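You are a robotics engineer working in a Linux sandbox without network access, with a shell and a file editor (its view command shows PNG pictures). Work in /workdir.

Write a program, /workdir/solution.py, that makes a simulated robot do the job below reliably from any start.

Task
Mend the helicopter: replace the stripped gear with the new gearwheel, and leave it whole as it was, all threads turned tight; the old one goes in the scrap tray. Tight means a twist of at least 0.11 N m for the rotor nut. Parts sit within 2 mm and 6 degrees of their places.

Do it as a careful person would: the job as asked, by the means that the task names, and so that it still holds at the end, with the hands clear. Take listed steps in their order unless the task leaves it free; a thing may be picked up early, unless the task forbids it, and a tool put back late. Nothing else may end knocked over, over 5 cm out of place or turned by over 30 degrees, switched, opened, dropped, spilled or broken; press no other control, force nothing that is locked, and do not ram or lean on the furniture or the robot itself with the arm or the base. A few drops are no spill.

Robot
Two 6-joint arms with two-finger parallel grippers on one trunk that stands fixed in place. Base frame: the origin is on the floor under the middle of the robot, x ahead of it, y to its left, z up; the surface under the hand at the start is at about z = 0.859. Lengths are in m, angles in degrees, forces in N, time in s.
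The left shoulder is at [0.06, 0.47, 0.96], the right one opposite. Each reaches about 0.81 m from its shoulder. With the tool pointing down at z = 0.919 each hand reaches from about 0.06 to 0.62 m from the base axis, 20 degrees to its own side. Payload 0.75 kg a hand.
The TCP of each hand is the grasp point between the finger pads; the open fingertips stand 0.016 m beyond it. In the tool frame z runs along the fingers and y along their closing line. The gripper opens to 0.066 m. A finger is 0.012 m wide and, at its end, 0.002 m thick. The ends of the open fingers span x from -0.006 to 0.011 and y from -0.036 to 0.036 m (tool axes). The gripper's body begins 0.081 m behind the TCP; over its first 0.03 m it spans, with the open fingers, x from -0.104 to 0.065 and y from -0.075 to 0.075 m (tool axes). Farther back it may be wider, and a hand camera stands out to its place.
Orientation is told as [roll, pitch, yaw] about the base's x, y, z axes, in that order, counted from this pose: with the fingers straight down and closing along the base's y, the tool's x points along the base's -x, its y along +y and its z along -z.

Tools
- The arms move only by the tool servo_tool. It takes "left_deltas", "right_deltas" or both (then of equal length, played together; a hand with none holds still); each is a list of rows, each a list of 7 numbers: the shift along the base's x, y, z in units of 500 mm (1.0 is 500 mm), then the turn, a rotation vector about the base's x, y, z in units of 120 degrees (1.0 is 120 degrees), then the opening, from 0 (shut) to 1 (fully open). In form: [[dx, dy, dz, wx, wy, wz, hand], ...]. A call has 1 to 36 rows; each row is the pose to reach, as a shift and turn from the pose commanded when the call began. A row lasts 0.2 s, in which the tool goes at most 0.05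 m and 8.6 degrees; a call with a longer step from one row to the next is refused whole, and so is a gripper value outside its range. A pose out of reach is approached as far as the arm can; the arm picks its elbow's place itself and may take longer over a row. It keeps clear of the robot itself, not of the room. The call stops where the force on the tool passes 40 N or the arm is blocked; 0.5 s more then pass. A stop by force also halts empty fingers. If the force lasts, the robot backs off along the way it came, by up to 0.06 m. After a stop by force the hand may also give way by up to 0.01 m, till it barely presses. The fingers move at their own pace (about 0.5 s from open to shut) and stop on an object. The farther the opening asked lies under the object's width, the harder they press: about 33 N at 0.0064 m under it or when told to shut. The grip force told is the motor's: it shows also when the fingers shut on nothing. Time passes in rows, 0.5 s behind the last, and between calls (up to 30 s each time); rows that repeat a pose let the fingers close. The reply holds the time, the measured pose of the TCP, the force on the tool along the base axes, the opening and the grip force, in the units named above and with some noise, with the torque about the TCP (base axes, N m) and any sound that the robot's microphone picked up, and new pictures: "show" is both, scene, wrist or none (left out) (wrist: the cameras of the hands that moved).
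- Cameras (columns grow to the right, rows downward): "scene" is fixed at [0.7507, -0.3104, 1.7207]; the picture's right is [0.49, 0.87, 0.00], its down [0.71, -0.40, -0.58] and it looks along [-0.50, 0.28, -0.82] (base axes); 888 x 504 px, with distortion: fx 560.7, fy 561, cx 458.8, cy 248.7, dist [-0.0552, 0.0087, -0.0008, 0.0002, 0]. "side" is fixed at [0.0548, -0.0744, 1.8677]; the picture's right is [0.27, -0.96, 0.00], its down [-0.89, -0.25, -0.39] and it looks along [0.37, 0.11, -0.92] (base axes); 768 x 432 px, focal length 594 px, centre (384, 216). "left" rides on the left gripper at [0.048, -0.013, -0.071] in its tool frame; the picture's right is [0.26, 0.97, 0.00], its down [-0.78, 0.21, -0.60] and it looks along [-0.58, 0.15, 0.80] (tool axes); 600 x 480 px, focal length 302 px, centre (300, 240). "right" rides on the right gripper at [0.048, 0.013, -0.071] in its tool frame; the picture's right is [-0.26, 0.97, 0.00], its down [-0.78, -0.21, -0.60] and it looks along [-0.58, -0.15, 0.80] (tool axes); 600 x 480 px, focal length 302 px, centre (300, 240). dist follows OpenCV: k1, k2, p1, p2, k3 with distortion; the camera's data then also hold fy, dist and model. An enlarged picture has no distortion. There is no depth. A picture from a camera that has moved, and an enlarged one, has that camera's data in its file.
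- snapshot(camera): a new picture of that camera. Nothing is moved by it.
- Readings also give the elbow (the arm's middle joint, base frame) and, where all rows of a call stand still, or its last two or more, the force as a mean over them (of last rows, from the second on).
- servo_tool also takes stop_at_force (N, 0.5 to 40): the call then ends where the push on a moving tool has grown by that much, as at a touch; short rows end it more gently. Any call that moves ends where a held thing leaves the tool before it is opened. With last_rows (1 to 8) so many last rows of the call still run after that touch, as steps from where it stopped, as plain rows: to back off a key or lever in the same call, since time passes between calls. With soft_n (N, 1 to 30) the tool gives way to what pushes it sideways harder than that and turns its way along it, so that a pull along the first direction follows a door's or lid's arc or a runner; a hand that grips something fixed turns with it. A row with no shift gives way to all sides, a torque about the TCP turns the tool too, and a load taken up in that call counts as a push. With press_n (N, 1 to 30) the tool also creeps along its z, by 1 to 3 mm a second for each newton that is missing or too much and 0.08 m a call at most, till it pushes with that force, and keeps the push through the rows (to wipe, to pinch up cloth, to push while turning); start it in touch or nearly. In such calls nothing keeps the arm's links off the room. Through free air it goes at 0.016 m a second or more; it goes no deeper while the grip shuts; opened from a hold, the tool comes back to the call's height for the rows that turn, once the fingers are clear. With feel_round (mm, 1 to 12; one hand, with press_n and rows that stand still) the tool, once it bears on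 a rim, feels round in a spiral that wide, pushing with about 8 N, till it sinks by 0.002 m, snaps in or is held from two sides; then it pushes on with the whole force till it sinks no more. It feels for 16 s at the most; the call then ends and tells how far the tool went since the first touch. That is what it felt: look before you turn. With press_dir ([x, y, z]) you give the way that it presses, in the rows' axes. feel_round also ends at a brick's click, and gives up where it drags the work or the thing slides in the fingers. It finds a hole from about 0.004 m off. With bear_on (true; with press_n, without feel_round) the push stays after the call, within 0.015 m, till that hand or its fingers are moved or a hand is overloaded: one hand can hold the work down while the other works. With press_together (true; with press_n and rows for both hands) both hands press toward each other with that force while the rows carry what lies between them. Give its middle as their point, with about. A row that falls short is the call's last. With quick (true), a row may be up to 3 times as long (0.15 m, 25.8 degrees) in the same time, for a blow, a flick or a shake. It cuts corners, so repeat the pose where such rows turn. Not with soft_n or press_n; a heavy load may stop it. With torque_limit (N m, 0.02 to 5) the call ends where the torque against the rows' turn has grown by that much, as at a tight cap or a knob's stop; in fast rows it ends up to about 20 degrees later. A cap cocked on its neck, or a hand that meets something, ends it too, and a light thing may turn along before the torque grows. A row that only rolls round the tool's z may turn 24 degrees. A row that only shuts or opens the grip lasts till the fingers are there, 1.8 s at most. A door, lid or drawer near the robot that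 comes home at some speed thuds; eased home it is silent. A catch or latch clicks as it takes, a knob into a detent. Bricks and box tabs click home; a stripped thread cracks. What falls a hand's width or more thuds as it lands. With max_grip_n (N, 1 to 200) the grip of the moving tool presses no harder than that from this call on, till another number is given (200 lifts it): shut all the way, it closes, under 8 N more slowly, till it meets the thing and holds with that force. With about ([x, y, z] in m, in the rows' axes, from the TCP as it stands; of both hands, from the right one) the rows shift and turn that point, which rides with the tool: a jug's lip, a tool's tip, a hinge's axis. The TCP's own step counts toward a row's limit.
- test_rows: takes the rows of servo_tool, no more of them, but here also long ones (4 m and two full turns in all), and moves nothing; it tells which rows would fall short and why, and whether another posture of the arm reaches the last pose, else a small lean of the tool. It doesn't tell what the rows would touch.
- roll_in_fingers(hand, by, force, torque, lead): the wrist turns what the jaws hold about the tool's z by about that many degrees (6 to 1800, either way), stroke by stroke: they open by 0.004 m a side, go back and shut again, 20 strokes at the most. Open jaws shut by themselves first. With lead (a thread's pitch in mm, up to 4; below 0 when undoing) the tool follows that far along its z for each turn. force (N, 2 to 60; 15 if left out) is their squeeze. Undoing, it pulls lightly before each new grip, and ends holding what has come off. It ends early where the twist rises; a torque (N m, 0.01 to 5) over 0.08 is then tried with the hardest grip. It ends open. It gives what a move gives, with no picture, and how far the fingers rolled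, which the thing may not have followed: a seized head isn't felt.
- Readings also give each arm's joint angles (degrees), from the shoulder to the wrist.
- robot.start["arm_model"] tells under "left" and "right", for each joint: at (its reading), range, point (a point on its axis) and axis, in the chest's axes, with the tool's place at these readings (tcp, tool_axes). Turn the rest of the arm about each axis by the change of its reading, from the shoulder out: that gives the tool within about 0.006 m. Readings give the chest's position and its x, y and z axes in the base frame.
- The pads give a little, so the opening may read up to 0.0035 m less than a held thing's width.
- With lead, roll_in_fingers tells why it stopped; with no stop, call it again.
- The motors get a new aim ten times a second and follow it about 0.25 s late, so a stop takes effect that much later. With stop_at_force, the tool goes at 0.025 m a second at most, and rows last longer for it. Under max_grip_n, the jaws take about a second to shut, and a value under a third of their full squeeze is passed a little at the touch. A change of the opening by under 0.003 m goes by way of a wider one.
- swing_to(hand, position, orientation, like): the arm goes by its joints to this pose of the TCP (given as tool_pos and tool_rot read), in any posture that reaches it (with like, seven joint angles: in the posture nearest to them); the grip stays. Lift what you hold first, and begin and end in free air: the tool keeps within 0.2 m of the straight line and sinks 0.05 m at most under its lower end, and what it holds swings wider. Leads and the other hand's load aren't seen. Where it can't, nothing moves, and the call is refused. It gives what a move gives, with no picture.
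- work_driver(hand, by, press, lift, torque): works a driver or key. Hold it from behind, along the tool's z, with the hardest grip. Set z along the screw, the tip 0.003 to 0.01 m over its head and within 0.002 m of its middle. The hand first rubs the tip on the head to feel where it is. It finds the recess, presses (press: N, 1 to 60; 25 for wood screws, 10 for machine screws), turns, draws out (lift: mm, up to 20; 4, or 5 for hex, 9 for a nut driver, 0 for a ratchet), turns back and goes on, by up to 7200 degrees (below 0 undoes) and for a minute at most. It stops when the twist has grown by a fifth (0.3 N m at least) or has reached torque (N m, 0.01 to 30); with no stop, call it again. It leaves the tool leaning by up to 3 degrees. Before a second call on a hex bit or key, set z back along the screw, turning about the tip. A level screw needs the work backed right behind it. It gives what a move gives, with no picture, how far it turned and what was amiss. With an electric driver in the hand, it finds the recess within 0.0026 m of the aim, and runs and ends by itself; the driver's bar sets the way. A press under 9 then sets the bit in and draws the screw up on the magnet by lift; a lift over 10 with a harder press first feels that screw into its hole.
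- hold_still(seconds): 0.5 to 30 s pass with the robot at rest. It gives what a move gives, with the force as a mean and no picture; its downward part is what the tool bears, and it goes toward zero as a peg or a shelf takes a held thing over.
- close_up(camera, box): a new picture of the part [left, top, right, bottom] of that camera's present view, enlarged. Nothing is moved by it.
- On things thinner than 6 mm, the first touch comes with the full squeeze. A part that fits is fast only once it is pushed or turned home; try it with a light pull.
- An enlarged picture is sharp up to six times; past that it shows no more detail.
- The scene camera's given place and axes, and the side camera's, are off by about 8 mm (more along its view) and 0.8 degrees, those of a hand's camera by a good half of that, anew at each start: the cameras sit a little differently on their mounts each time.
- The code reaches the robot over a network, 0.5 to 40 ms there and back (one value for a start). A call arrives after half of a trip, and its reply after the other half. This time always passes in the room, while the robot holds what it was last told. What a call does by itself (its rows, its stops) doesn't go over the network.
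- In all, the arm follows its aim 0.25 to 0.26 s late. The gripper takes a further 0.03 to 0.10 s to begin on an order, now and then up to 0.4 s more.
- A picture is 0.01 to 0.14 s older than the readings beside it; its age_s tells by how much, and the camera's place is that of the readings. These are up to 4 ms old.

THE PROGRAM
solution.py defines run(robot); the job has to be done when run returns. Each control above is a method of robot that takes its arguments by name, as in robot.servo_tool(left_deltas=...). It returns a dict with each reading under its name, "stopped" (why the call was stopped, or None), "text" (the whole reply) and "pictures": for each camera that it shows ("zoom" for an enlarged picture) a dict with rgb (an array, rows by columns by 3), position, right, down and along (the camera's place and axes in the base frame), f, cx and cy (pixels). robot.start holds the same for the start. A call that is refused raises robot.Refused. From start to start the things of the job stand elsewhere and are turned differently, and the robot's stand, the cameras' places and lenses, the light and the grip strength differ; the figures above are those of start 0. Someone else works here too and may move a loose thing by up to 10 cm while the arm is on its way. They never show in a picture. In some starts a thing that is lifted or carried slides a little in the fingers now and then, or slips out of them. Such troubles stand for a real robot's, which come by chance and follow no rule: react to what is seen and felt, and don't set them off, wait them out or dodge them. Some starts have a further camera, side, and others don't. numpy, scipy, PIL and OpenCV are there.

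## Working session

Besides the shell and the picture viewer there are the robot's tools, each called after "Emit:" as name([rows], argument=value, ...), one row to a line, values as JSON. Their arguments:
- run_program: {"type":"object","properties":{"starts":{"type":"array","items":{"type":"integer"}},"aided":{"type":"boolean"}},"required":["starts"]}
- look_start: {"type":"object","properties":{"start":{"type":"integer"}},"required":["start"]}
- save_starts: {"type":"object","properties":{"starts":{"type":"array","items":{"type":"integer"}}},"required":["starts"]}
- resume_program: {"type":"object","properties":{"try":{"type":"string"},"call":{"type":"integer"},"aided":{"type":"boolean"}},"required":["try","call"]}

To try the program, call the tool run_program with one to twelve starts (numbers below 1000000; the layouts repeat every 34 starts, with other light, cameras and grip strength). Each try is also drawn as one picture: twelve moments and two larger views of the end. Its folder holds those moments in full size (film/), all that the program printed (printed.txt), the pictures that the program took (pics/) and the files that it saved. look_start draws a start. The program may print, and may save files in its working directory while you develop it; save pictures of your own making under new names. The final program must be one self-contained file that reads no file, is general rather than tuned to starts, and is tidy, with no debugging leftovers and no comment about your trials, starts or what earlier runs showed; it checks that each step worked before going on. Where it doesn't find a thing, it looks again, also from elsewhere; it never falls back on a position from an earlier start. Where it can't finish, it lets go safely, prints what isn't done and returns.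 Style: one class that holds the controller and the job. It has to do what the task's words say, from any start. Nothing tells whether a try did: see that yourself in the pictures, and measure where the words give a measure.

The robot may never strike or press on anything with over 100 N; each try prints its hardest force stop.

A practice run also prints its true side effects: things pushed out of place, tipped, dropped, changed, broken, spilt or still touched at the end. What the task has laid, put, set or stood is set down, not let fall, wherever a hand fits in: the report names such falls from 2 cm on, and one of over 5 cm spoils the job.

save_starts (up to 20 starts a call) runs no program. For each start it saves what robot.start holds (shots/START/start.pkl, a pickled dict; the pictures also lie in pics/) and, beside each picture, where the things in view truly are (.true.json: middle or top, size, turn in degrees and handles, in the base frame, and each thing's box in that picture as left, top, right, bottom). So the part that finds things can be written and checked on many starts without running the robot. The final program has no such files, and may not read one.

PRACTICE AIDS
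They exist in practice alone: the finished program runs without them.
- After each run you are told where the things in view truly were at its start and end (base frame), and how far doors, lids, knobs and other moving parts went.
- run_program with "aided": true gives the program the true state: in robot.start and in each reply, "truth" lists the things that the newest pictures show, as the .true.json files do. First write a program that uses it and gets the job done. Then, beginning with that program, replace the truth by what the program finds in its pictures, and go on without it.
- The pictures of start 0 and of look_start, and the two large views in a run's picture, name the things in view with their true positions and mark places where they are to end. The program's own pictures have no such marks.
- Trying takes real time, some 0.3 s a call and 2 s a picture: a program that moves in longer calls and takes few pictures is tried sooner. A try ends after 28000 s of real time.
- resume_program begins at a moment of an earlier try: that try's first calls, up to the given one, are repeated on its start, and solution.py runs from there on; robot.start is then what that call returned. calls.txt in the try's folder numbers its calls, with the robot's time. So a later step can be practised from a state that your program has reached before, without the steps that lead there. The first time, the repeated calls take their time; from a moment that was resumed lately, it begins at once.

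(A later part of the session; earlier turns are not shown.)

```bash
cd /workdir; cat src/f_*.py src/g_*.py
```

```text
    # ------------------------------------------------------------ finding

    def overhead(self, view, low, size, grain, height):
        """The view's tones on a level grid above the bench, and where it covers the grid."""
        xs, ys = np.meshgrid(*(low[k] + grain * np.arange(size[k]) for k in (0, 1)))
        seen = carry(inv(self.pose(view.camera)), np.dstack([xs, ys, 0 * xs + self.bench + height]))
        pixels = np.clip(project(view, seen), -10, 2000)
        return sample(view.tones, pixels), sample(view.open, pixels, cv2.BORDER_CONSTANT) > 0

    def blank_others(self, view, name):
        """Close a view to the search for a thing wherever it shows other known things."""
        view.open[:] = 1
        for other in set(self.nodes) & set(self.things) - set(self.group(name)):
            into = inv(self.pose(view.camera)) @ self.pose(other)
            for corners in (carry(into, body.corners) for body in self.things[other].shape.solids):
                if corners[:, 2].min() > 5 and not self.lost(other):
                    cv2.fillConvexPoly(view.open, cv2.convexHull(project(view, corners).astype(np.int32)), 0)
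        view.open = cv2.erode(view.open, np.ones((9, 9)))

    def template(self, name):
        """Edges of a thing and its parts as seen from above, and the points that show colours."""
        eye, marks = np.array([0, 0, 1e4]), []
        poses = {n: inv(self.pose(name)) @ self.pose(n) for n in self.group(name)}
        for part, pose in poses.items():
            shape, about = self.things[part].shape, self.things[part]
            points = carry(pose, outline(shape, eye))
            normals = np.cross(shape.along @ pose[:3, :3].T, [0, 0, 1])
            good = norm(normals, axis=1) > 0.7
            for other, place in poses.items():
                good &= ~hidden(self.things[other].shape, carry(inv(place), points), eye, 0.35)
            marks += [(point, normal, None) for point, normal in zip(points[good], normals[good])]
        marks = [marks[k] for k in self.random.permutation(len(marks))[:140]]
        for part, pose in poses.items():
            marks += [(point, np.zeros(3), self.things[part].colour) for point in carry(pose, self.things[part].paint)]
        return marks

    def front_edge(self):
        return MAP_LOW[0] + MAP_GRAIN * self.bare.any(0).argmax()

    def scan(self, view, name, middle, reach, count=3):
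        """Score, pose and model for likely places of a thing within reach (x, y) of the middle."""
        self.blank_others(view, name)
        found, believed = [], self.things[name]
        for about in NUTS[:2] if name == "nut" else [believed]:
            self.things[name] = about
            for depth in DEPTHS if name in PARTS and self.bare.any() else [0]:
                found += [(score, pose, about)
                          for score, pose in self.scan_level(view, name, middle, reach, -depth, count)
                          if not depth or pose[0, 3] < self.front_edge() + 30]
        self.things[name] = believed
        return sorted(found, key=lambda hit: -hit[0])[:count + 1]

    def scan_level(self, view, name, middle, reach, height, count):
        marks = self.template(name)
        radius = max(norm(point[:2]) for point, _, _ in marks)
        grain = 3.0 if radius > 100 else 1.5
        pad, size = int(radius / grain) + 2, (2 * np.broadcast_to(reach, 2) / grain).astype(int)
        low = np.asarray(middle[:2]) - reach
        headings = np.arange(0, self.things[name].period, np.degrees(2.5 * grain / radius))
        scores = np.zeros((len(headings), size[1], size[0]), np.float32)
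        paints = sum(colour is not None for _, _, colour in marks)
        for level in {round(point[2] / 5) for point, _, _ in marks}:
            points, normals, colours = zip(*(mark for mark in marks if round(mark[0][2] / 5) == level))
            tones, covered = self.overhead(
                view, low - pad * grain, size + 2 * pad, grain, height + np.mean(points, 0)[2])
            edges = edge_maps(tones, 1) * covered / (len(marks) - paints)
            tints = {colour: tint(tones, colour) * covered * (0.3 / paints) for colour in colours if colour}
            for score, degrees in zip(scores, headings):
                pose = upright(degrees=degrees)
                spots = np.round(carry(pose, points)[:, :2] / grain).astype(int) + pad
                for (u, v), layer, colour in zip(spots, direction(carry(pose, normals)), colours):
                    score += (tints[colour] if colour else edges[layer])[v:v + size[1], u:u + size[0]]
        best, found = scores.max(0), []
        for _ in range(count):
            v, u = np.unravel_index(best.argmax(), best.shape)
            place = (*(low + grain * np.array([u, v])), self.bench + height)
            found.append((best[v, u], upright(place, headings[scores[:, v, u].argmax()])))
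            cv2.circle(best, (int(u), int(v)), int(25 / grain), -1, -1)
        return found

    def trials(self, view, name, reach):
        """Fit a thing to a view in ever bolder ways; yields how well it shows after each."""
        names, memory, parent = self.group(name), self.remember(), self.nodes[name].parent
        slack = {None: spread((1, 1, 0.03), (0.01, 0.01, 1)),
                 "helicopter": spread((0, 0, 0.5), (0, 0, 1.5))}.get(parent, spread(0.35, 0.7))
        self.loosen(name, slack)
        self.fit([view], names)
        yield self.match(view, names)
        self.recall(memory)
        self.loosen(name, 6 * slack)
        yield self.lock(view, names)
        self.recall(memory)
        if parent == "helicopter" or "rotor head" in names:
            spinning = name if parent else "rotor head"
            self.sight_heading(view, spinning)
            self.loosen(spinning, spread(0, (0, 0, 10)))
            self.lock(view, [spinning])
            self.loosen(name, slack)
            self.fit([view], names)
            yield self.match(view, names)
            self.recall(memory)
        hits = self.scan(view, name, self.pose(name)[:, 3], reach) if reach else []
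        level = [(pose, about, 0) for _, pose, about in hits if self.vacant(name, pose)]
        askew = [(pose, about, 8) for pose, about, _ in [(self.pose(name), self.things[name], 0)] + level[:2]]
        for pose, self.things[name], lean in level + askew * (name in PARTS and not parent):
            self.suppose(name, pose)
            self.loosen(name, spread((0, 0, lean), (lean, lean, 0)))
            yield self.lock(view, names) - 0.005 * lean
            self.recall(memory)

    def vacant(self, name, pose):
        """Whether no other known thing stands where this one seems to be."""
        return all(norm(self.pose(other)[:2, 3] - pose[:2, 3]) > 25 for other in THINGS
                   if other in self.nodes and self.nodes[other].parent is None
                   and other != name and "scrap tray" not in (name, other))

    def confirm(self, view, name, reach=0, least=0.33):
        """Refine a thing's pose from a view; where it doesn't show, nothing changes."""
        kept = memory = self.remember()
        bar = min(least, 0.27)  # right where the thing is expected, less proof will do
        for score in self.trials(view, name, reach):
            if score > bar and self.coloured(view, name):
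                bar, kept = score + 0.04, self.remember()
                if score > 0.47:
                    break
            bar = max(bar, least)
        self.recall(kept)
        if kept is memory:
            return False
        if name == "swashplate":
            self.sight_heading(view, name)
        if name == "nut" and self.nodes[name].parent != "helicopter" and not self.things[name].square:
            self.sight_boss(view)
        return True

    def viewpoint(self, side, name, swerve):
        """A tool pose, swerve degrees round the shoulder, from which the camera faces a thing."""
        arm, target = self.arms[side], self.pose(name)[:3, 3]
        radius = min(norm((target - arm.shoulder)[:2]) - (30 if name in PARTS else 45), 480)
        x, y, _ = arm.shoulder + polar(radius, azimuth(arm, target) + swerve)
        return pointing_down((x, y, self.bench + 215), np.degrees(np.arctan2(target[1] - y, target[0] - x)))

    def survey(self, side, pose):
        """A view from a pose, with the fingers wide apart if they are empty."""
        self.travel(side, pose)
        if self.arms[side].opening < 1 and not self.load(side):
            self.set_jaws(side, 66)
        return self.photograph(side)

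    def sweep(self, side):
        """Views of the whole bench that a hand can reach."""
        arm = self.arms[side]
        for aside in (-440, -410, -280, -140, 0, 140, 280, 410, 440):
            place = (min(330, arm.shoulder[0] + np.sqrt(480 ** 2 - aside ** 2)), arm.shoulder[1] + aside)
            if -350 < place[1] < 800:
                degrees = aside / (20 if abs(aside) < 440 else 7)
                yield self.survey(side, pointing_down((*place, self.bench + 235), degrees))

    def overview(self, view, name):
        return [pose for _, pose, _ in self.scan(view, name, (380, 200), np.array([280, 720]))]

    def leads(self, name):
        """Places where a lost thing may be: from the scene camera, then from sweeps of the bench."""
        self.rest(self.working)
        yield from self.overview(self.photograph("scene"), name)
        for side in SIDES if name in PARTS else [self.working]:
            if name in PARTS:
                self.employ(side)
            hits = [hit for view in self.sweep(side)
                    for hit in self.scan(view, name, self.pose(side)[:2, 3] + (120, 0), 180, 1)]
            yield from (pose for score, pose, _ in sorted(hits, key=lambda hit: -hit[0])[:4] if score > 0.5)

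    def shows(self, name, swerve, reach=0):
        return self.confirm(self.survey(self.working, self.viewpoint(self.working, name, swerve)), name, reach)

    def visit(self, name):
        """Whether a thing shows near where it is believed to be; a part must show from two sides."""
        distances = {side: norm((self.pose(name)[:3, 3] - arm.shoulder)[:2]) for side, arm in self.arms.items()}
        if min(distances.values()) < 200:
            return False
        if name in PARTS:
            self.employ(min(SIDES, key=lambda side: distances[side] - 150 * (side == self.working)))
        return any(self.shows(name, first, reach=140)
                   and (name not in PARTS or any(self.shows(name, second) for second in SWERVES if second != first))
                   for first in SWERVES)

    def find(self, name):
        """Look for a thing on the bench where it is believed to be, then everywhere."""
        self.open_empty_hands()
        if self.visit(name):
            return
        for pose in self.leads(name):
            if self.vacant(name, pose):
                self.suppose(name, pose)
                if self.visit(name):
                    return
        raise RuntimeError(f"the {name} is nowhere to be seen")

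    def look(self, side, name=None, closely=False):
        """Refine the poses of a thing and of what the hand holds; a thing that has gone is sought."""
        view, load = self.photograph(side), self.load(side)
        base = name and (self.nodes[name].parent or name)
        if load:
            self.confirm(view, load, least=0.2)
        if base and not self.confirm(view, base):
            before = self.pose(base)
            self.find(base)
            if base == "helicopter" and norm(gap(self.pose(base), before)[:2]) > 25:
                self.home = self.pose(base)  # someone has put it elsewhere
            raise InterruptedError(f"the {base} was not where it had been")
        if base != name and not self.confirm(view, name, least=0.2):
            self.suppose(name, self.pose(name))
            self.find(name)
            raise InterruptedError(f"the {name} was not on the mast")
        if closely:
            self.look_closely(view, load or name, (self.group(base) if base else []) + self.group(side)[1:])

    def look_closely(self, view, middle, names):
        self.fit([self.enlarge(view, carry(self.pose(middle), (0, 0, 8)), 2.2)], names)

    def chart(self, view):
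        """Note where a view shows bare bench."""
        tones, covered = self.overhead(view, MAP_LOW, MAP_SIZE, MAP_GRAIN, 0)
        slope = norm(np.dstack([cv2.Sobel(tones, -1, 1, 0), cv2.Sobel(tones, -1, 0, 1)]), axis=2) / 8
        plain = covered & (slope < 0.045) & (tones[..., 0] > -0.9) & (tint(tones, "plain") > 0.2)
        plain = cv2.morphologyEx(plain.astype(np.uint8), cv2.MORPH_OPEN, np.ones((3, 3)))
        count, patches = cv2.connectedComponents(plain, connectivity=4)
        if count > 1:
            known = np.flatnonzero(np.bincount(patches[self.bare], minlength=count)[1:] > 150)
            self.bare |= np.isin(patches - 1, [*known, np.bincount(patches.ravel())[1:].argmax()])

    # ------------------------------------------------------------ moving

    def take_readings(self, reply):
        self.reply = reply
        for side, arm in self.arms.items():
            axes = Rotation.from_euler("xyz", reply[f"{side}_tool_rot"], degrees=True).as_matrix()
            pose = frame(np.array(reply[f"{side}_tool_pos"]) * 1e3, axes @ DOWN)
            arm.joints = backward(arm, pose, np.radians(reply[f"{side}_joint angles"])[JOINTS])
            arm.width = reply[f"{side}_width"] * 1e3

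    def refresh_hands(self):
        for side, arm in self.arms.items():
            self.place(side, f"{side} arm", np.eye(4), spread(0.3, 0.12))
            for s in (1, -1):
                self.place(f"{side} finger {s}", side, frame((0, s * arm.width / 2, 0)), spread((0, 0.3, 0), 0))

    def command(self, tool, **arguments):
        self.take_readings(getattr(self.robot, tool)(**arguments))
        self.refresh_hands()
        return self.reply

    def play(self, side, aims, degrees_a_row=8, **options):
        """Send the arm through commanded poses."""
        arm, limit = self.arms[side], np.array([45.0, np.radians(degrees_a_row)])
        rows, last = [], arm.aim
        for aim in aims:
            step = gap(aim, last)
            count = int(np.ceil(max(1, *(norm(step.reshape(2, 3), axis=1) / limit))))
            rows += [moved(last, step * (k + 1) / count) for k in range(count)]
            last = aim
        while rows:
            deltas = []
            while rows and len(deltas) < 36:
                delta = gap(rows[0], arm.aim) / np.repeat([500, np.radians(120)], 3)
                if norm(delta.reshape(2, 3), axis=1).max() > 0.95:
                    break
                deltas.append([*delta.tolist(), arm.opening])
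                last = rows.pop(0)
            stopped = self.command("servo_tool", **{f"{side}_deltas": deltas}, **options)["stopped"]
            arm.aim = last
            if not stopped and norm(gap(last, aim_for(arm, arm.joints))[:3]) > 30:
                stopped = "it fell short"
            if stopped:
                self.command("hold_still", seconds=1.0)
                arm.way[:], arm.astray = 0, True
                arm.aim = aim_for(arm, arm.joints)
            name = self.load(side)
            if name and arm.width < self.things[name].across - 5:
                self.release(name)
                raise InterruptedError(f"the {name} slipped out of the fingers")
            if stopped:
                raise InterruptedError(f"the {side} arm stopped: {stopped}")

    def round_mast(self, name):
        x, y, z = self.on_mast(name)[:3, 3]
        return np.hypot(x, y) < 4 and z < MAST_TOP + 10

    def release(self, name):
        """Believe a part that has left the hand to have sunk straight down."""
        if self.round_mast(name):
            self.thread(name, THREAD_TOP if name == "nut" else self.things[name].seat, heading(self.on_mast(name)))
        else:
            self.suppose(name, self.pose(name))

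    def glide(self, side, *goals, pace=25.0, free=True):
        """Move the tool straight through poses, at pace mm a row, leading each joint by its friction."""
        arm, aims = self.arms[side], []
        joints = arm.joints + arm.offset
        start = forward(arm, joints)[0]
        self.loosen(f"{side} arm", np.full(6, np.radians(0.006) * np.sqrt(norm(gap(goals[-1], start)[:3]))))
        for goal in goals:
            step = gap(goal, start)
            count = int(np.ceil(max(1, norm(step[:3]) / pace, norm(step[3:]) * 200 / pace)))
            for k in range(count):
                pose = moved(start, step * (k + 1) / count)
                if headroom(arm, pose) < -30:
                    raise RuntimeError(f"the {side} arm does not reach so far")
                ahead = backward(arm, raised(pose, min(0, headroom(arm, pose))), joints)
                moving = np.abs(ahead - joints) > np.radians(0.06) / count
                arm.way = np.where(moving, np.sign(ahead - joints), arm.way)
                joints = ahead
                aims.append(aim_for(arm, joints - arm.offset))
            start = goal
        self.play(side, aims + aims[-1:] * 3)
        if free:
            miss = np.clip(arm.joints + arm.offset - joints, -0.01, 0.01)
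            arm.trim = np.clip(arm.trim + 0.35 * miss, -0.012, 0.012)

    def cruising(self, side, pose):
        """The pose raised so that fingers and load clear everything, as far as the arm reaches."""
        load, points = self.load(side), FINGERTIP[None]
        if load:
            points = np.vstack([points, carry(self.nodes[load].pose, self.things[load].bulk)])
        rise = max(0.0, self.bench + CRUISE - carry(pose, points)[:, 2].min())
        return raised(pose, min(rise, headroom(self.arms[side], pose)))

    def route(self, side, start, goal):
        """The corners of the way between two places; a small load goes round the nose, not over it."""
        if self.load(side) in (None, "rotor head"):
            return np.array([start, goal])
        mast = self.pose("helicopter")
        ends = carry(inv(mast), [start, goal])[:, :2]
        order = np.argsort(norm(ends, axis=1))
        (near, far), back = ends[order], np.sign(mast[0, 0])
        corners = [carry(mast, (65 * back, y, CRUISE + 15)) for y in (50, 170)
                   if norm(near) < 30 and abs(far[0]) < 65 and far[1] > y + 20]
        corners = [corner for corner in corners if headroom(self.arms[side], pointing_down(corner)) > -10]
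        return np.array([start, *corners[::order[1] - order[0]], goal])

    def travel(self, side, goal):
        """Rise, and go over everything to above a pose; the wrist never rolls through its limit."""
        arm = self.arms[side]
        if arm.astray:
            self.glide(side, self.cruising(side, self.pose(side)), pace=8, free=False)
            self.swing(side, forward(arm, arm.joints)[0], np.degrees(np.insert(arm.joints, 2, 0)))
        start = self.pose(side)
        spin = (wrist_roll(arm, goal) + azimuth(arm, goal[:3, 3])
                - wrist_roll(arm, start) - azimuth(arm, start[:3, 3]))
        lean = turn([0, 0, np.radians(-spin)]) @ gap(goal, upright(degrees=spin) @ start)[3:]
        corners = self.route(side, start[:3, 3], goal[:3, 3])
        covered = np.r_[0, np.cumsum(norm(np.diff(corners[:, :2], axis=0), axis=1) + 0.01)]
        count = int(np.ceil(max(covered[-1] / 24, abs(spin) / 7, np.degrees(norm(lean)) / 5)))

        def under_way(share):
            x, y = (np.interp(share * covered[-1], covered, corners[:, k]) for k in (0, 1))
            z = start[2, 3] + share * (goal[2, 3] - start[2, 3])
            return upright((x, y, z), spin * share) @ frame(axes=turn(lean * share) @ start[:3, :3])

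        self.glide(side, *(self.cruising(side, under_way(share)) for share in (0, 0, *np.linspace(0, 1, count + 1))))

    def swing(self, side, aim, posture):
        """Command a pose outright, so that the steps that follow count from a known one."""
        arm = self.arms[side]
        angles = Rotation.from_matrix(aim[:3, :3] @ DOWN).as_euler("xyz", degrees=True)
        arm.astray = False
        self.command("swing_to", hand=side, position=(aim[:3, 3] / 1e3).tolist(), orientation=angles.tolist(),
                     like=[float(angle) for angle in posture])
        arm.aim, arm.trim = aim, np.zeros(6)

    def rest(self, side):
        """Go high and to the side, out of the way of the other arm and the scene camera."""
        arm, outward = self.arms[side], 25 if side == "left" else -25
        goal = pointing_down((*(arm.shoulder + polar(260, outward))[:2], BENCH + 280), outward)
        if arm.aim is None:
            self.swing(side, goal, (-25, -15, 0, 90, 0, 105, 0))
        else:
            self.travel(side, goal)

    def roll(self, side, degrees, **options):
        """Turn the wrist alone, counterclockwise as seen from above."""
        arm = self.arms[side]
        count = 1 + int(abs(degrees) / 20.5)
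        aims = [arm.aim @ upright(degrees=-degrees * (k + 1) / count) for k in range(count)]
        arm.way[5] = np.sign(degrees * forward(arm, arm.joints)[1][5, 5])
        self.play(side, aims + aims[-1:] * 2, degrees_a_row=23, **options)

    def bear(self, side, newtons):
        """Lean down on what the hand holds or touches; with 0, neither push nor pull."""
        arm = self.arms[side]
        pose, screws = forward(arm, arm.joints + arm.offset)
        levers = -(adjoint(frame(-pose[:3, 3])) @ screws)[2] / 1e3
        arm.way = np.where(np.abs(levers) > 0.08, np.sign(levers * newtons), 0)
        step = gap(aim_for(arm, arm.joints + newtons * levers / STIFFNESS), arm.aim)
        self.play(side, [moved(arm.aim, step * share) for share in (0.4, 0.7, 1.0)])

    def set_jaws(self, side, width, **options):
        arm = self.arms[side]
        arm.opening = float(np.clip(width / 66, 0, 1))
        self.play(side, [arm.aim] * 4, **options)

    def open_empty_hands(self):
        for side, arm in self.arms.items():
            if arm.opening == 0 and not self.load(side):
                self.set_jaws(side, arm.width + 16)

    def settle(self, side, goal, within=1.0, level=1.8):
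        """Bring the fingertips to rest at the goal, coming slowly from above."""
        for lenience in (1, 1, 1, 1.2, 1.5, 2, 2.5, 3):
            miss = carry(self.pose(side), FINGERTIP) - carry(goal, FINGERTIP)
            aside, above = norm(miss[:2]), miss[2]
            if aside < within * lenience and abs(above) < level + lenience - 1:
                return
            if abs(above) < level:
                self.glide(side, raised(goal, above), pace=0.5)
                continue
            if above < 4:
                self.glide(side, raised(goal, 6), pace=4)
            self.glide(side, goal, pace=1.0)
        raise InterruptedError(f"the {side} hand does not get to its place")
```

```bash
cd /workdir; cat src/h_*.py
```

```text
    # ------------------------------------------------------------ handling parts

    def surroundings(self, *ignored):
        """Points on all known things but the ignored ones, and under them, for the hand comes from above."""
        names = [name for name in THINGS if name in self.nodes and name not in ignored]
        points = np.vstack([np.zeros(3)] + [carry(self.pose(name), self.things[name].bulk) for name in names])
        return np.vstack([points] + [points[points[:, 2] > self.bench + drop] - (0, 0, drop) for drop in (30, 60, 90)])

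    def merit(self, side, pose, name, obstacles):
        """How well a tool pose suits a part: room for the hand, reach to spare and an easy wrist."""
        arm = self.arms[side]
        spare, roll = headroom(arm, pose), abs(wrist_roll(arm, pose))
        if spare < 20 or roll > 155:
            return -1e3
        x, y, z = carry(inv(pose), obstacles).T
        room = min(np.max([back - x, x - front, np.abs(y) - half], axis=0)[z < bottom + 6].min(initial=25)
                   for back, front, half, bottom in hand_boxes(self.things[name].across + 16))
        if room < -3:
            return -1e3
        short = max(0.0, self.bench + CRUISE + 12 - pose[2, 3] - spare)
        return room + 3 * min(room - 8, 0) - 0.12 * short - 0.03 * roll

    def grip_pose(self, name, degrees, lean):
        """The tool's pose on a part; degrees count from the heading of a square part."""
        about, pose = self.things[name], self.pose(name)
        height = about.grip + 6 * np.sin(np.radians(abs(lean)))
        degrees += heading(pose) if about.square else 0
        tip = FINGERTIP * (name != "nut" or lean != 0, 1, 1)  # the nut is held on the wrist's own axis
        return pointing_down(pose[:3, 3] + (0, 0, height), degrees, lean) @ frame(-tip)

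    def choose_grip(self, side, name, stretching=False):
        """The best heading and lean for the hand, if any; a stretching hand leans to reach farther."""
        about, mounted = self.things[name], self.nodes[name].parent == "helicopter"
        obstacles = self.surroundings(*(self.group("helicopter") if mounted else [name]))
        if self.pose(name)[2, 3] < self.bench - 8:
            board = MAP_LOW + np.argwhere(self.bare[::2, ::2])[:, ::-1] * 2 * MAP_GRAIN
            obstacles = np.vstack([obstacles, np.insert(board, 2, self.bench, axis=1)])
        whim = 0 if mounted else 4 * max(self.mishaps - 2, 0)  # a grip that keeps failing gives way to others
        turns = range(-90, 270, 60 if about.period == 120 else 180) if about.square else range(0, 360, 10)
        stretching |= (side, name) == ("left", "old gear")  # it has to go to the middle of the bench
        leans = about.leans if not stretching else (18,) if mounted else (18, 30)

        def worth(grip):
            odd = about.square and grip[0] != -90
            merit = self.merit(side, self.grip_pose(name, *grip), name, obstacles)
            return merit - 0.2 * grip[1] - 8 * odd + whim * self.random.normal()

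        grip = max(((degrees, lean) for degrees in turns for lean in leans), key=worth)
        return grip if worth(grip) > -500 else None

    def approach(self, side, name, goal):
        """Bring the open fingers round a part; goal gives the tool's pose from the latest estimate."""
        planned = goal()
        self.set_jaws(side, self.things[name].across + 16)
        back = planned[:3, 2] * (-180, -180, 0)  # from there a leaning hand's camera has the part in view
        self.travel(side, frame(back) @ planned)
        self.look(side, name)
        if abs(wrap(heading(goal()) - heading(planned))) > 15:
            raise InterruptedError(f"the {name} is turned another way")
        self.glide(side, self.cruising(side, goal()), raised(goal(), 16), pace=8)
        self.look(side, name)
        self.glide(side, goal(), pace=1.5)
        self.settle(side, goal())

    def close_on(self, side, name, newtons):
        self.bear(side, 0)
        self.set_jaws(side, 0, max_grip_n=newtons)
        if abs(self.arms[side].width + 1 - self.things[name].across) > 4:
            raise InterruptedError(f"the fingers missed the {name}")
        if self.nodes[name].parent and self.fingertip_height(self.pose(side)) < self.things[name].seat:
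            raise InterruptedError(f"the fingers reach below the {name}")

    def take_hold(self, side, name):
        """From now on a part goes with the hand, in the middle between the pads."""
        hold = inv(self.pose(side)) @ self.pose(name)
        hold[1, 3] = 0
        self.place(name, side, hold, spread((1, 0.3, 1), 1.5))

    def reach_for(self, side, name, stretching=False):
        grip = self.choose_grip(side, name, stretching)
        if not grip:
            raise RuntimeError(f"the {name} is out of reach")
        self.approach(side, name, lambda: self.grip_pose(name, *grip))

    def pick(self, side, name, stretching=False):
        """Grip a part and draw it off the mast, or lift it from the bench."""
        self.reach_for(side, name, stretching)
        mounted = self.nodes[name].parent == "helicopter"
        self.close_on(side, name, GRIP if mounted else LIGHT_GRIP)
        self.take_hold(side, name)
        start = self.pose(side)
        rise = (MAST_TOP + 8 if mounted else 30) - self.on_mast(name)[2, 3]
        self.glide(side, raised(start, 8), pace=2, free=False)
        self.glide(side, raised(start, min(rise, headroom(self.arms[side], start))), pace=5, free=False)
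        self.set_jaws(side, 0, max_grip_n=LIGHT_GRIP)
        self.look(side, "helicopter" if mounted else None, closely=True)

    def holding(self, name, pose):
        """The tool's pose that puts a held part at a pose."""
        return pose @ inv(self.nodes[name].pose)

    def room_map(self, name):
        """How far each cell of the bench is from its edge and from other things."""
        bare = self.bare.astype(np.uint8)
        for other in THINGS:
            if other in self.nodes and other != name:
                for body in self.things[other].shape.solids:
                    cells = (carry(self.pose(other), body.corners)[:, :2] - MAP_LOW) / MAP_GRAIN
                    cv2.fillConvexPoly(bare, cv2.convexHull(cells.round().astype(np.int32)), 0)
        return cv2.distanceTransform(np.pad(bare, 1), cv2.DIST_L2, 5)[1:-1, 1:-1] * MAP_GRAIN

    def reaches(self, side, place):
        arm = self.arms[side]
        return headroom(arm, pointing_down(place, azimuth(arm, place), 20)) > 70

    def choose_spot(self, side, name, shared=False, tipping=False):
        """A free place for a held part: one that both hands reach, or else one well back from the edge.

        For tipping, the hand needs room to lean far to both sides.
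        """
        about, mast = self.things[name], self.pose("helicopter")
        room, obstacles = self.room_map(name), self.surroundings(name)
        cells = np.argwhere(room[::3, ::3] > 10)[:, ::-1] * 3
        places = MAP_LOW + cells * MAP_GRAIN
        radii = {hand: norm(places - arm.shoulder[:2], axis=1) for hand, arm in self.arms.items()}
        if shared:
            cost = 0.25 * np.maximum(*radii.values())
        else:
            cost = (0.08 * norm(places - mast[:2, 3], axis=1) + 0.5 * np.maximum(radii[side] - 490, 0)
                    + 0.6 * np.maximum(self.front_edge() + 130 - places[:, 0], 0))
        ground = rod((0, -150, 0), (0, 150, 0), 1, 20).points + np.repeat([(40, 0, 0), (-40, 0, 0)], 20, axis=0)
        options = []
        for degrees in heading(mast) + np.arange(0, 360, 90 if about.square else 30):
            covered = np.round(carry(upright(degrees=degrees), ground if tipping else about.bulk)[:, :2] / MAP_GRAIN)
            u, v = np.clip(cells[:, None] + np.unique(covered.astype(int), axis=0), 0, MAP_SIZE - 1).T
            margin = room[v, u].min(0)
            worth = np.minimum(margin, 14 if shared else 36) - cost - 1e3 * (margin < 5)
            for k in np.argsort(-worth)[:150:2]:
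                spot = upright((*places[k], self.bench), degrees)
                hand, grip = self.holding(name, spot), raised(spot, about.grip + FINGERTIP[2])[:3, 3]
                later = ([pointing_down(grip, degrees - 90, lean) for lean in TIPPING] if tipping
                         else [pointing_down(grip, heading(hand))] * (not shared))
                if not shared or self.reaches(OTHER[side], spot[:3, 3]):
                    merit = min(self.merit(side, pose, name, obstacles) for pose in [hand, *later])
                    options.append((worth[k] + merit, spot))
        worth, spot = max(options, key=lambda option: option[0], default=(-1e3, None))
        if worth < -500:
            raise RuntimeError(f"there is no free place for the {name}")
        return spot

    def set_down(self, side, name, spot, target=None):
        """Carry a held part to spot(), which may go by the latest estimate of a target, and leave it there."""
        self.travel(side, self.holding(name, spot()))
        if target:
            self.look(side, target)
        self.lower(side, name, spot, target)

    def lower(self, side, name, spot, target=None):
        """Lower a held part until it or the fingertips touch down, let go, and see that it stays."""
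        self.glide(side, self.holding(name, raised(spot(), 34 if target else 14)))
        self.look(side, target)
        floor = spot()[2, 3]
        stilts = max(0, floor - carry(self.holding(name, spot()), FINGERTIP)[2])
        self.glide(side, self.holding(name, raised(spot(), stilts - 3)), pace=1.5, free=False)
        if self.pose(name)[2, 3] > floor + stilts + 4 + self.mishaps:
            cell = (spot()[:2, 3] - MAP_LOW) / MAP_GRAIN
            self.bare[np.hypot(*(np.indices(self.bare.shape)[::-1].T - cell).T) < 6] = False
            raise InterruptedError(f"something is in the way of the {name}")
        self.bear(side, 0)
        self.stand(name, self.pose(name), 1.5, 3, floor - self.bench)
        self.let_go(side, name)
        self.look(side, name)

    def right_nut(self):
        """Tip a held nut that had fallen over back onto its foot, a quarter turn with each grip."""
        spot = self.choose_spot("left", "nut", tipping=True)
        self.set_down("left", "nut", lambda: spot)
        for about in NUTS[self.things["nut"].quarters:0:-1]:
            degrees, after = heading(spot) * (not about.square) - 90, NUTS[about.quarters - 1]
            self.approach("left", "nut", lambda: self.grip_pose("nut", degrees, TIPPING[0]))
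            self.close_on("left", "nut", LIGHT_GRIP)
            foot = upright(self.pose("nut")[:3, 3], heading(self.pose("left")) + 90)
            self.things["nut"], self.nodes["nut"].pose = after, foot @ tipped(90, after.middle, about.middle)
            self.take_hold("left", "nut")
            self.glide("left", raised(self.pose("left"), 30), pace=4, free=False)
            self.lower("left", "nut", lambda: spot @ tipped(90 + TIPPING[0] - TIPPING[1], after.middle, after.middle))

    def let_go(self, side, name):
        self.set_jaws(side, self.things[name].across + 16)
        self.glide(side, raised(self.pose(side), min(35, headroom(self.arms[side], self.pose(side)))), pace=6)

    def easiest_turn(self, side, name, pose, obstacles):
        """Of the headings at which a held part looks the same, the one that suits the hand."""
        about = self.things[name]
        return max(range(0, 360, about.period), key=lambda degrees: (
            self.merit(side, self.holding(name, pose @ upright(degrees=degrees)), name, obstacles)
            - 20 * (about.square and degrees != 0)))

    def over_mast(self, name, height, degrees, aside=(0, 0)):
        """The tool's pose that puts a held part at a height on the mast."""
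        return self.holding(name, self.pose("helicopter") @ upright((*aside, height), degrees))

    def line_up(self, name, degrees, aside):
        self.look("left", "helicopter", closely=True)
        self.settle("left", self.over_mast(name, MAST_TOP + 5, degrees, aside), within=0.8, level=3)
        self.set_jaws("left", 0, max_grip_n=GRIP)

    def sinks_to(self, name, height, degrees, aside=(0, 0)):
        """Press a held part lightly down the mast; returns whether it got to the height."""
        self.glide("left", self.over_mast(name, height - 4, degrees, aside), pace=1.2, free=False)
        return self.on_mast(name)[2, 3] < height + 1.5

    def slide_on(self, name, degrees):
        """Put the part that the left hand holds over the mast and carry it down to its seat."""
        seat = self.things[name].seat
        self.travel("left", self.over_mast(name, MAST_TOP + 6, degrees))
        for aside in ASIDES:
            self.line_up(name, degrees, aside)
            if self.sinks_to(name, MAST_TOP - 5, degrees, aside):
                break
            self.glide("left", self.over_mast(name, MAST_TOP + 9, degrees), pace=4, free=False)
        else:
            raise InterruptedError(f"the {name} did not find the mast")
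        for aside in ASIDES * 2:
            if self.sinks_to(name, THREAD_FOOT - 5, degrees, aside):
                break
            self.glide("left", self.over_mast(name, THREAD_FOOT + 5, degrees), pace=2, free=False)
        else:
            raise InterruptedError(f"the {name} catches on the thread")
        self.glide("left", self.over_mast(name, seat + 16, degrees), pace=3, free=False)
        self.look("left", "helicopter")
        for spin in (0, 1.2, -1.2, 2.5, -2.5, 4, -4):
            self.glide("left", self.over_mast(name, seat + 13, degrees + spin), pace=2, free=False)
            if self.sinks_to(name, seat + 0.5, degrees + spin):
                return
        raise InterruptedError(f"the {name} did not go down to its seat")

    # ------------------------------------------------------------ turning the nut

    def nut_pose(self, roll):
        """The tool's pose on the nut, the wrist's axis along the mast and the fingers clear of the head."""
        pose = self.grip_pose("nut", azimuth(self.arms["left"], self.pose("nut")[:3, 3]) + roll, 0)
        return raised(pose, max(0, THREAD_TOP - self.fingertip_height(pose)))

    def fingertip_height(self, pose):
        return carry(inv(self.pose("helicopter")) @ pose, FINGERTIP)[2]

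    def grip_nut(self, roll):
        self.approach("left", "nut", lambda: self.nut_pose(roll))
        self.close_on("left", "nut", FIRM_GRIP)

    def regrip_nut(self, roll):
        self.set_jaws("left", self.things["nut"].across + 11)
        if self.fingertip_height(self.pose("left")) < THREAD_TOP - 2:
            self.glide("left", raised(self.pose("left"), 5), pace=2)
        self.roll("left", roll - wrist_roll(self.arms["left"], self.pose("left")))
        self.loosen("rotor head", spread(0, (0, 0, 2)))
        self.look("left", "nut")
        self.settle("left", self.nut_pose(roll))
        self.close_on("left", "nut", FIRM_GRIP)

    def turn_nut(self, degrees, **options):
        """Roll the gripped nut along its thread, and note the wrist's twist where it tightens."""
        turns = degrees / 360
        height = self.on_mast("nut")[2, 3] + turns * (THREAD_TOP - THREAD_FOOT) / THREAD_TURNS
        self.thread("nut", np.clip(height, THREAD_FOOT, THREAD_TOP))
        self.nut_turns += turns
        self.roll("left", degrees, **options)
        if degrees < 0:
            self.twists.append(self.reply["left_wrist_torque"][2])

    def stroke(self, degrees):
        """One long turn, leaning on the nut and nudging the helicopter back to where it stood."""
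        drift = gap(self.pose("helicopter"), self.home)[:2]
        if norm(drift) > 6:
            self.glide("left", frame((*unit(drift) * -2.0, 0)) @ self.pose("left"), pace=1, free=False)
        self.bear("left", 4)
        self.turn_nut(degrees, torque_limit=JAM if self.nut_turns > 0.5 else 5)
        self.bear("left", 0)

    def height_of_held_nut(self):
        view = self.photograph("left")
        if not self.confirm(view, "helicopter"):
            return np.nan
        self.look_closely(view, "nut", self.group("helicopter"))
        return self.on_mast("nut")[2, 3]

    def comes_off(self):
        """Pull lightly on the gripped nut; if it leaves the mast, the hand keeps it."""
        start, height = self.pose("left"), self.on_mast("nut")[2, 3]
        self.take_hold("left", "nut")
        before = self.height_of_held_nut()
        self.glide("left", raised(start, 8), pace=2, free=False)
        self.loosen("helicopter", spread((1, 1, 2), 0))
        rise = self.height_of_held_nut() - before
        self.stand("helicopter", self.pose("helicopter"), 1, 1)
        if rise > 3:
            self.nut_turns = THREAD_TURNS
            return True
        self.thread("nut", height)
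        self.glide("left", start, pace=2, free=False)
        if np.isnan(rise):
            raise InterruptedError("the helicopter does not show under the nut")
        return False

    def dragged(self, degrees):
        """Whether the helicopter has turned with the nut, away from a heading."""
        self.loosen("helicopter", spread(0, (0, 0, 4)))
        self.look("left", "helicopter")
        return wrap(degrees - heading(self.pose("helicopter"))) > 2.5

    def creep(self, newtons):
        """Turn the nut on in short steps, leaning on it; once it resists, returns the twist beyond friction."""
        arm, start, reached = self.arms["left"], heading(self.pose("helicopter")), None
        self.bear("left", newtons)
        while (reached is None and wrist_roll(arm, self.pose("left")) > -STROKE / 2
               and self.fingertip_height(self.pose("left")) > THREAD_FOOT + 1):
            self.turn_nut(-6)
            felt = np.mean(self.twists[-2:]) - np.median(self.twists)
            if felt > 1.7 * TIGHT or ((felt > TIGHT / 2 or len(self.twists) % 4 == 0) and self.dragged(start)):
                reached = felt
        self.bear("left", 0)
        return reached
```

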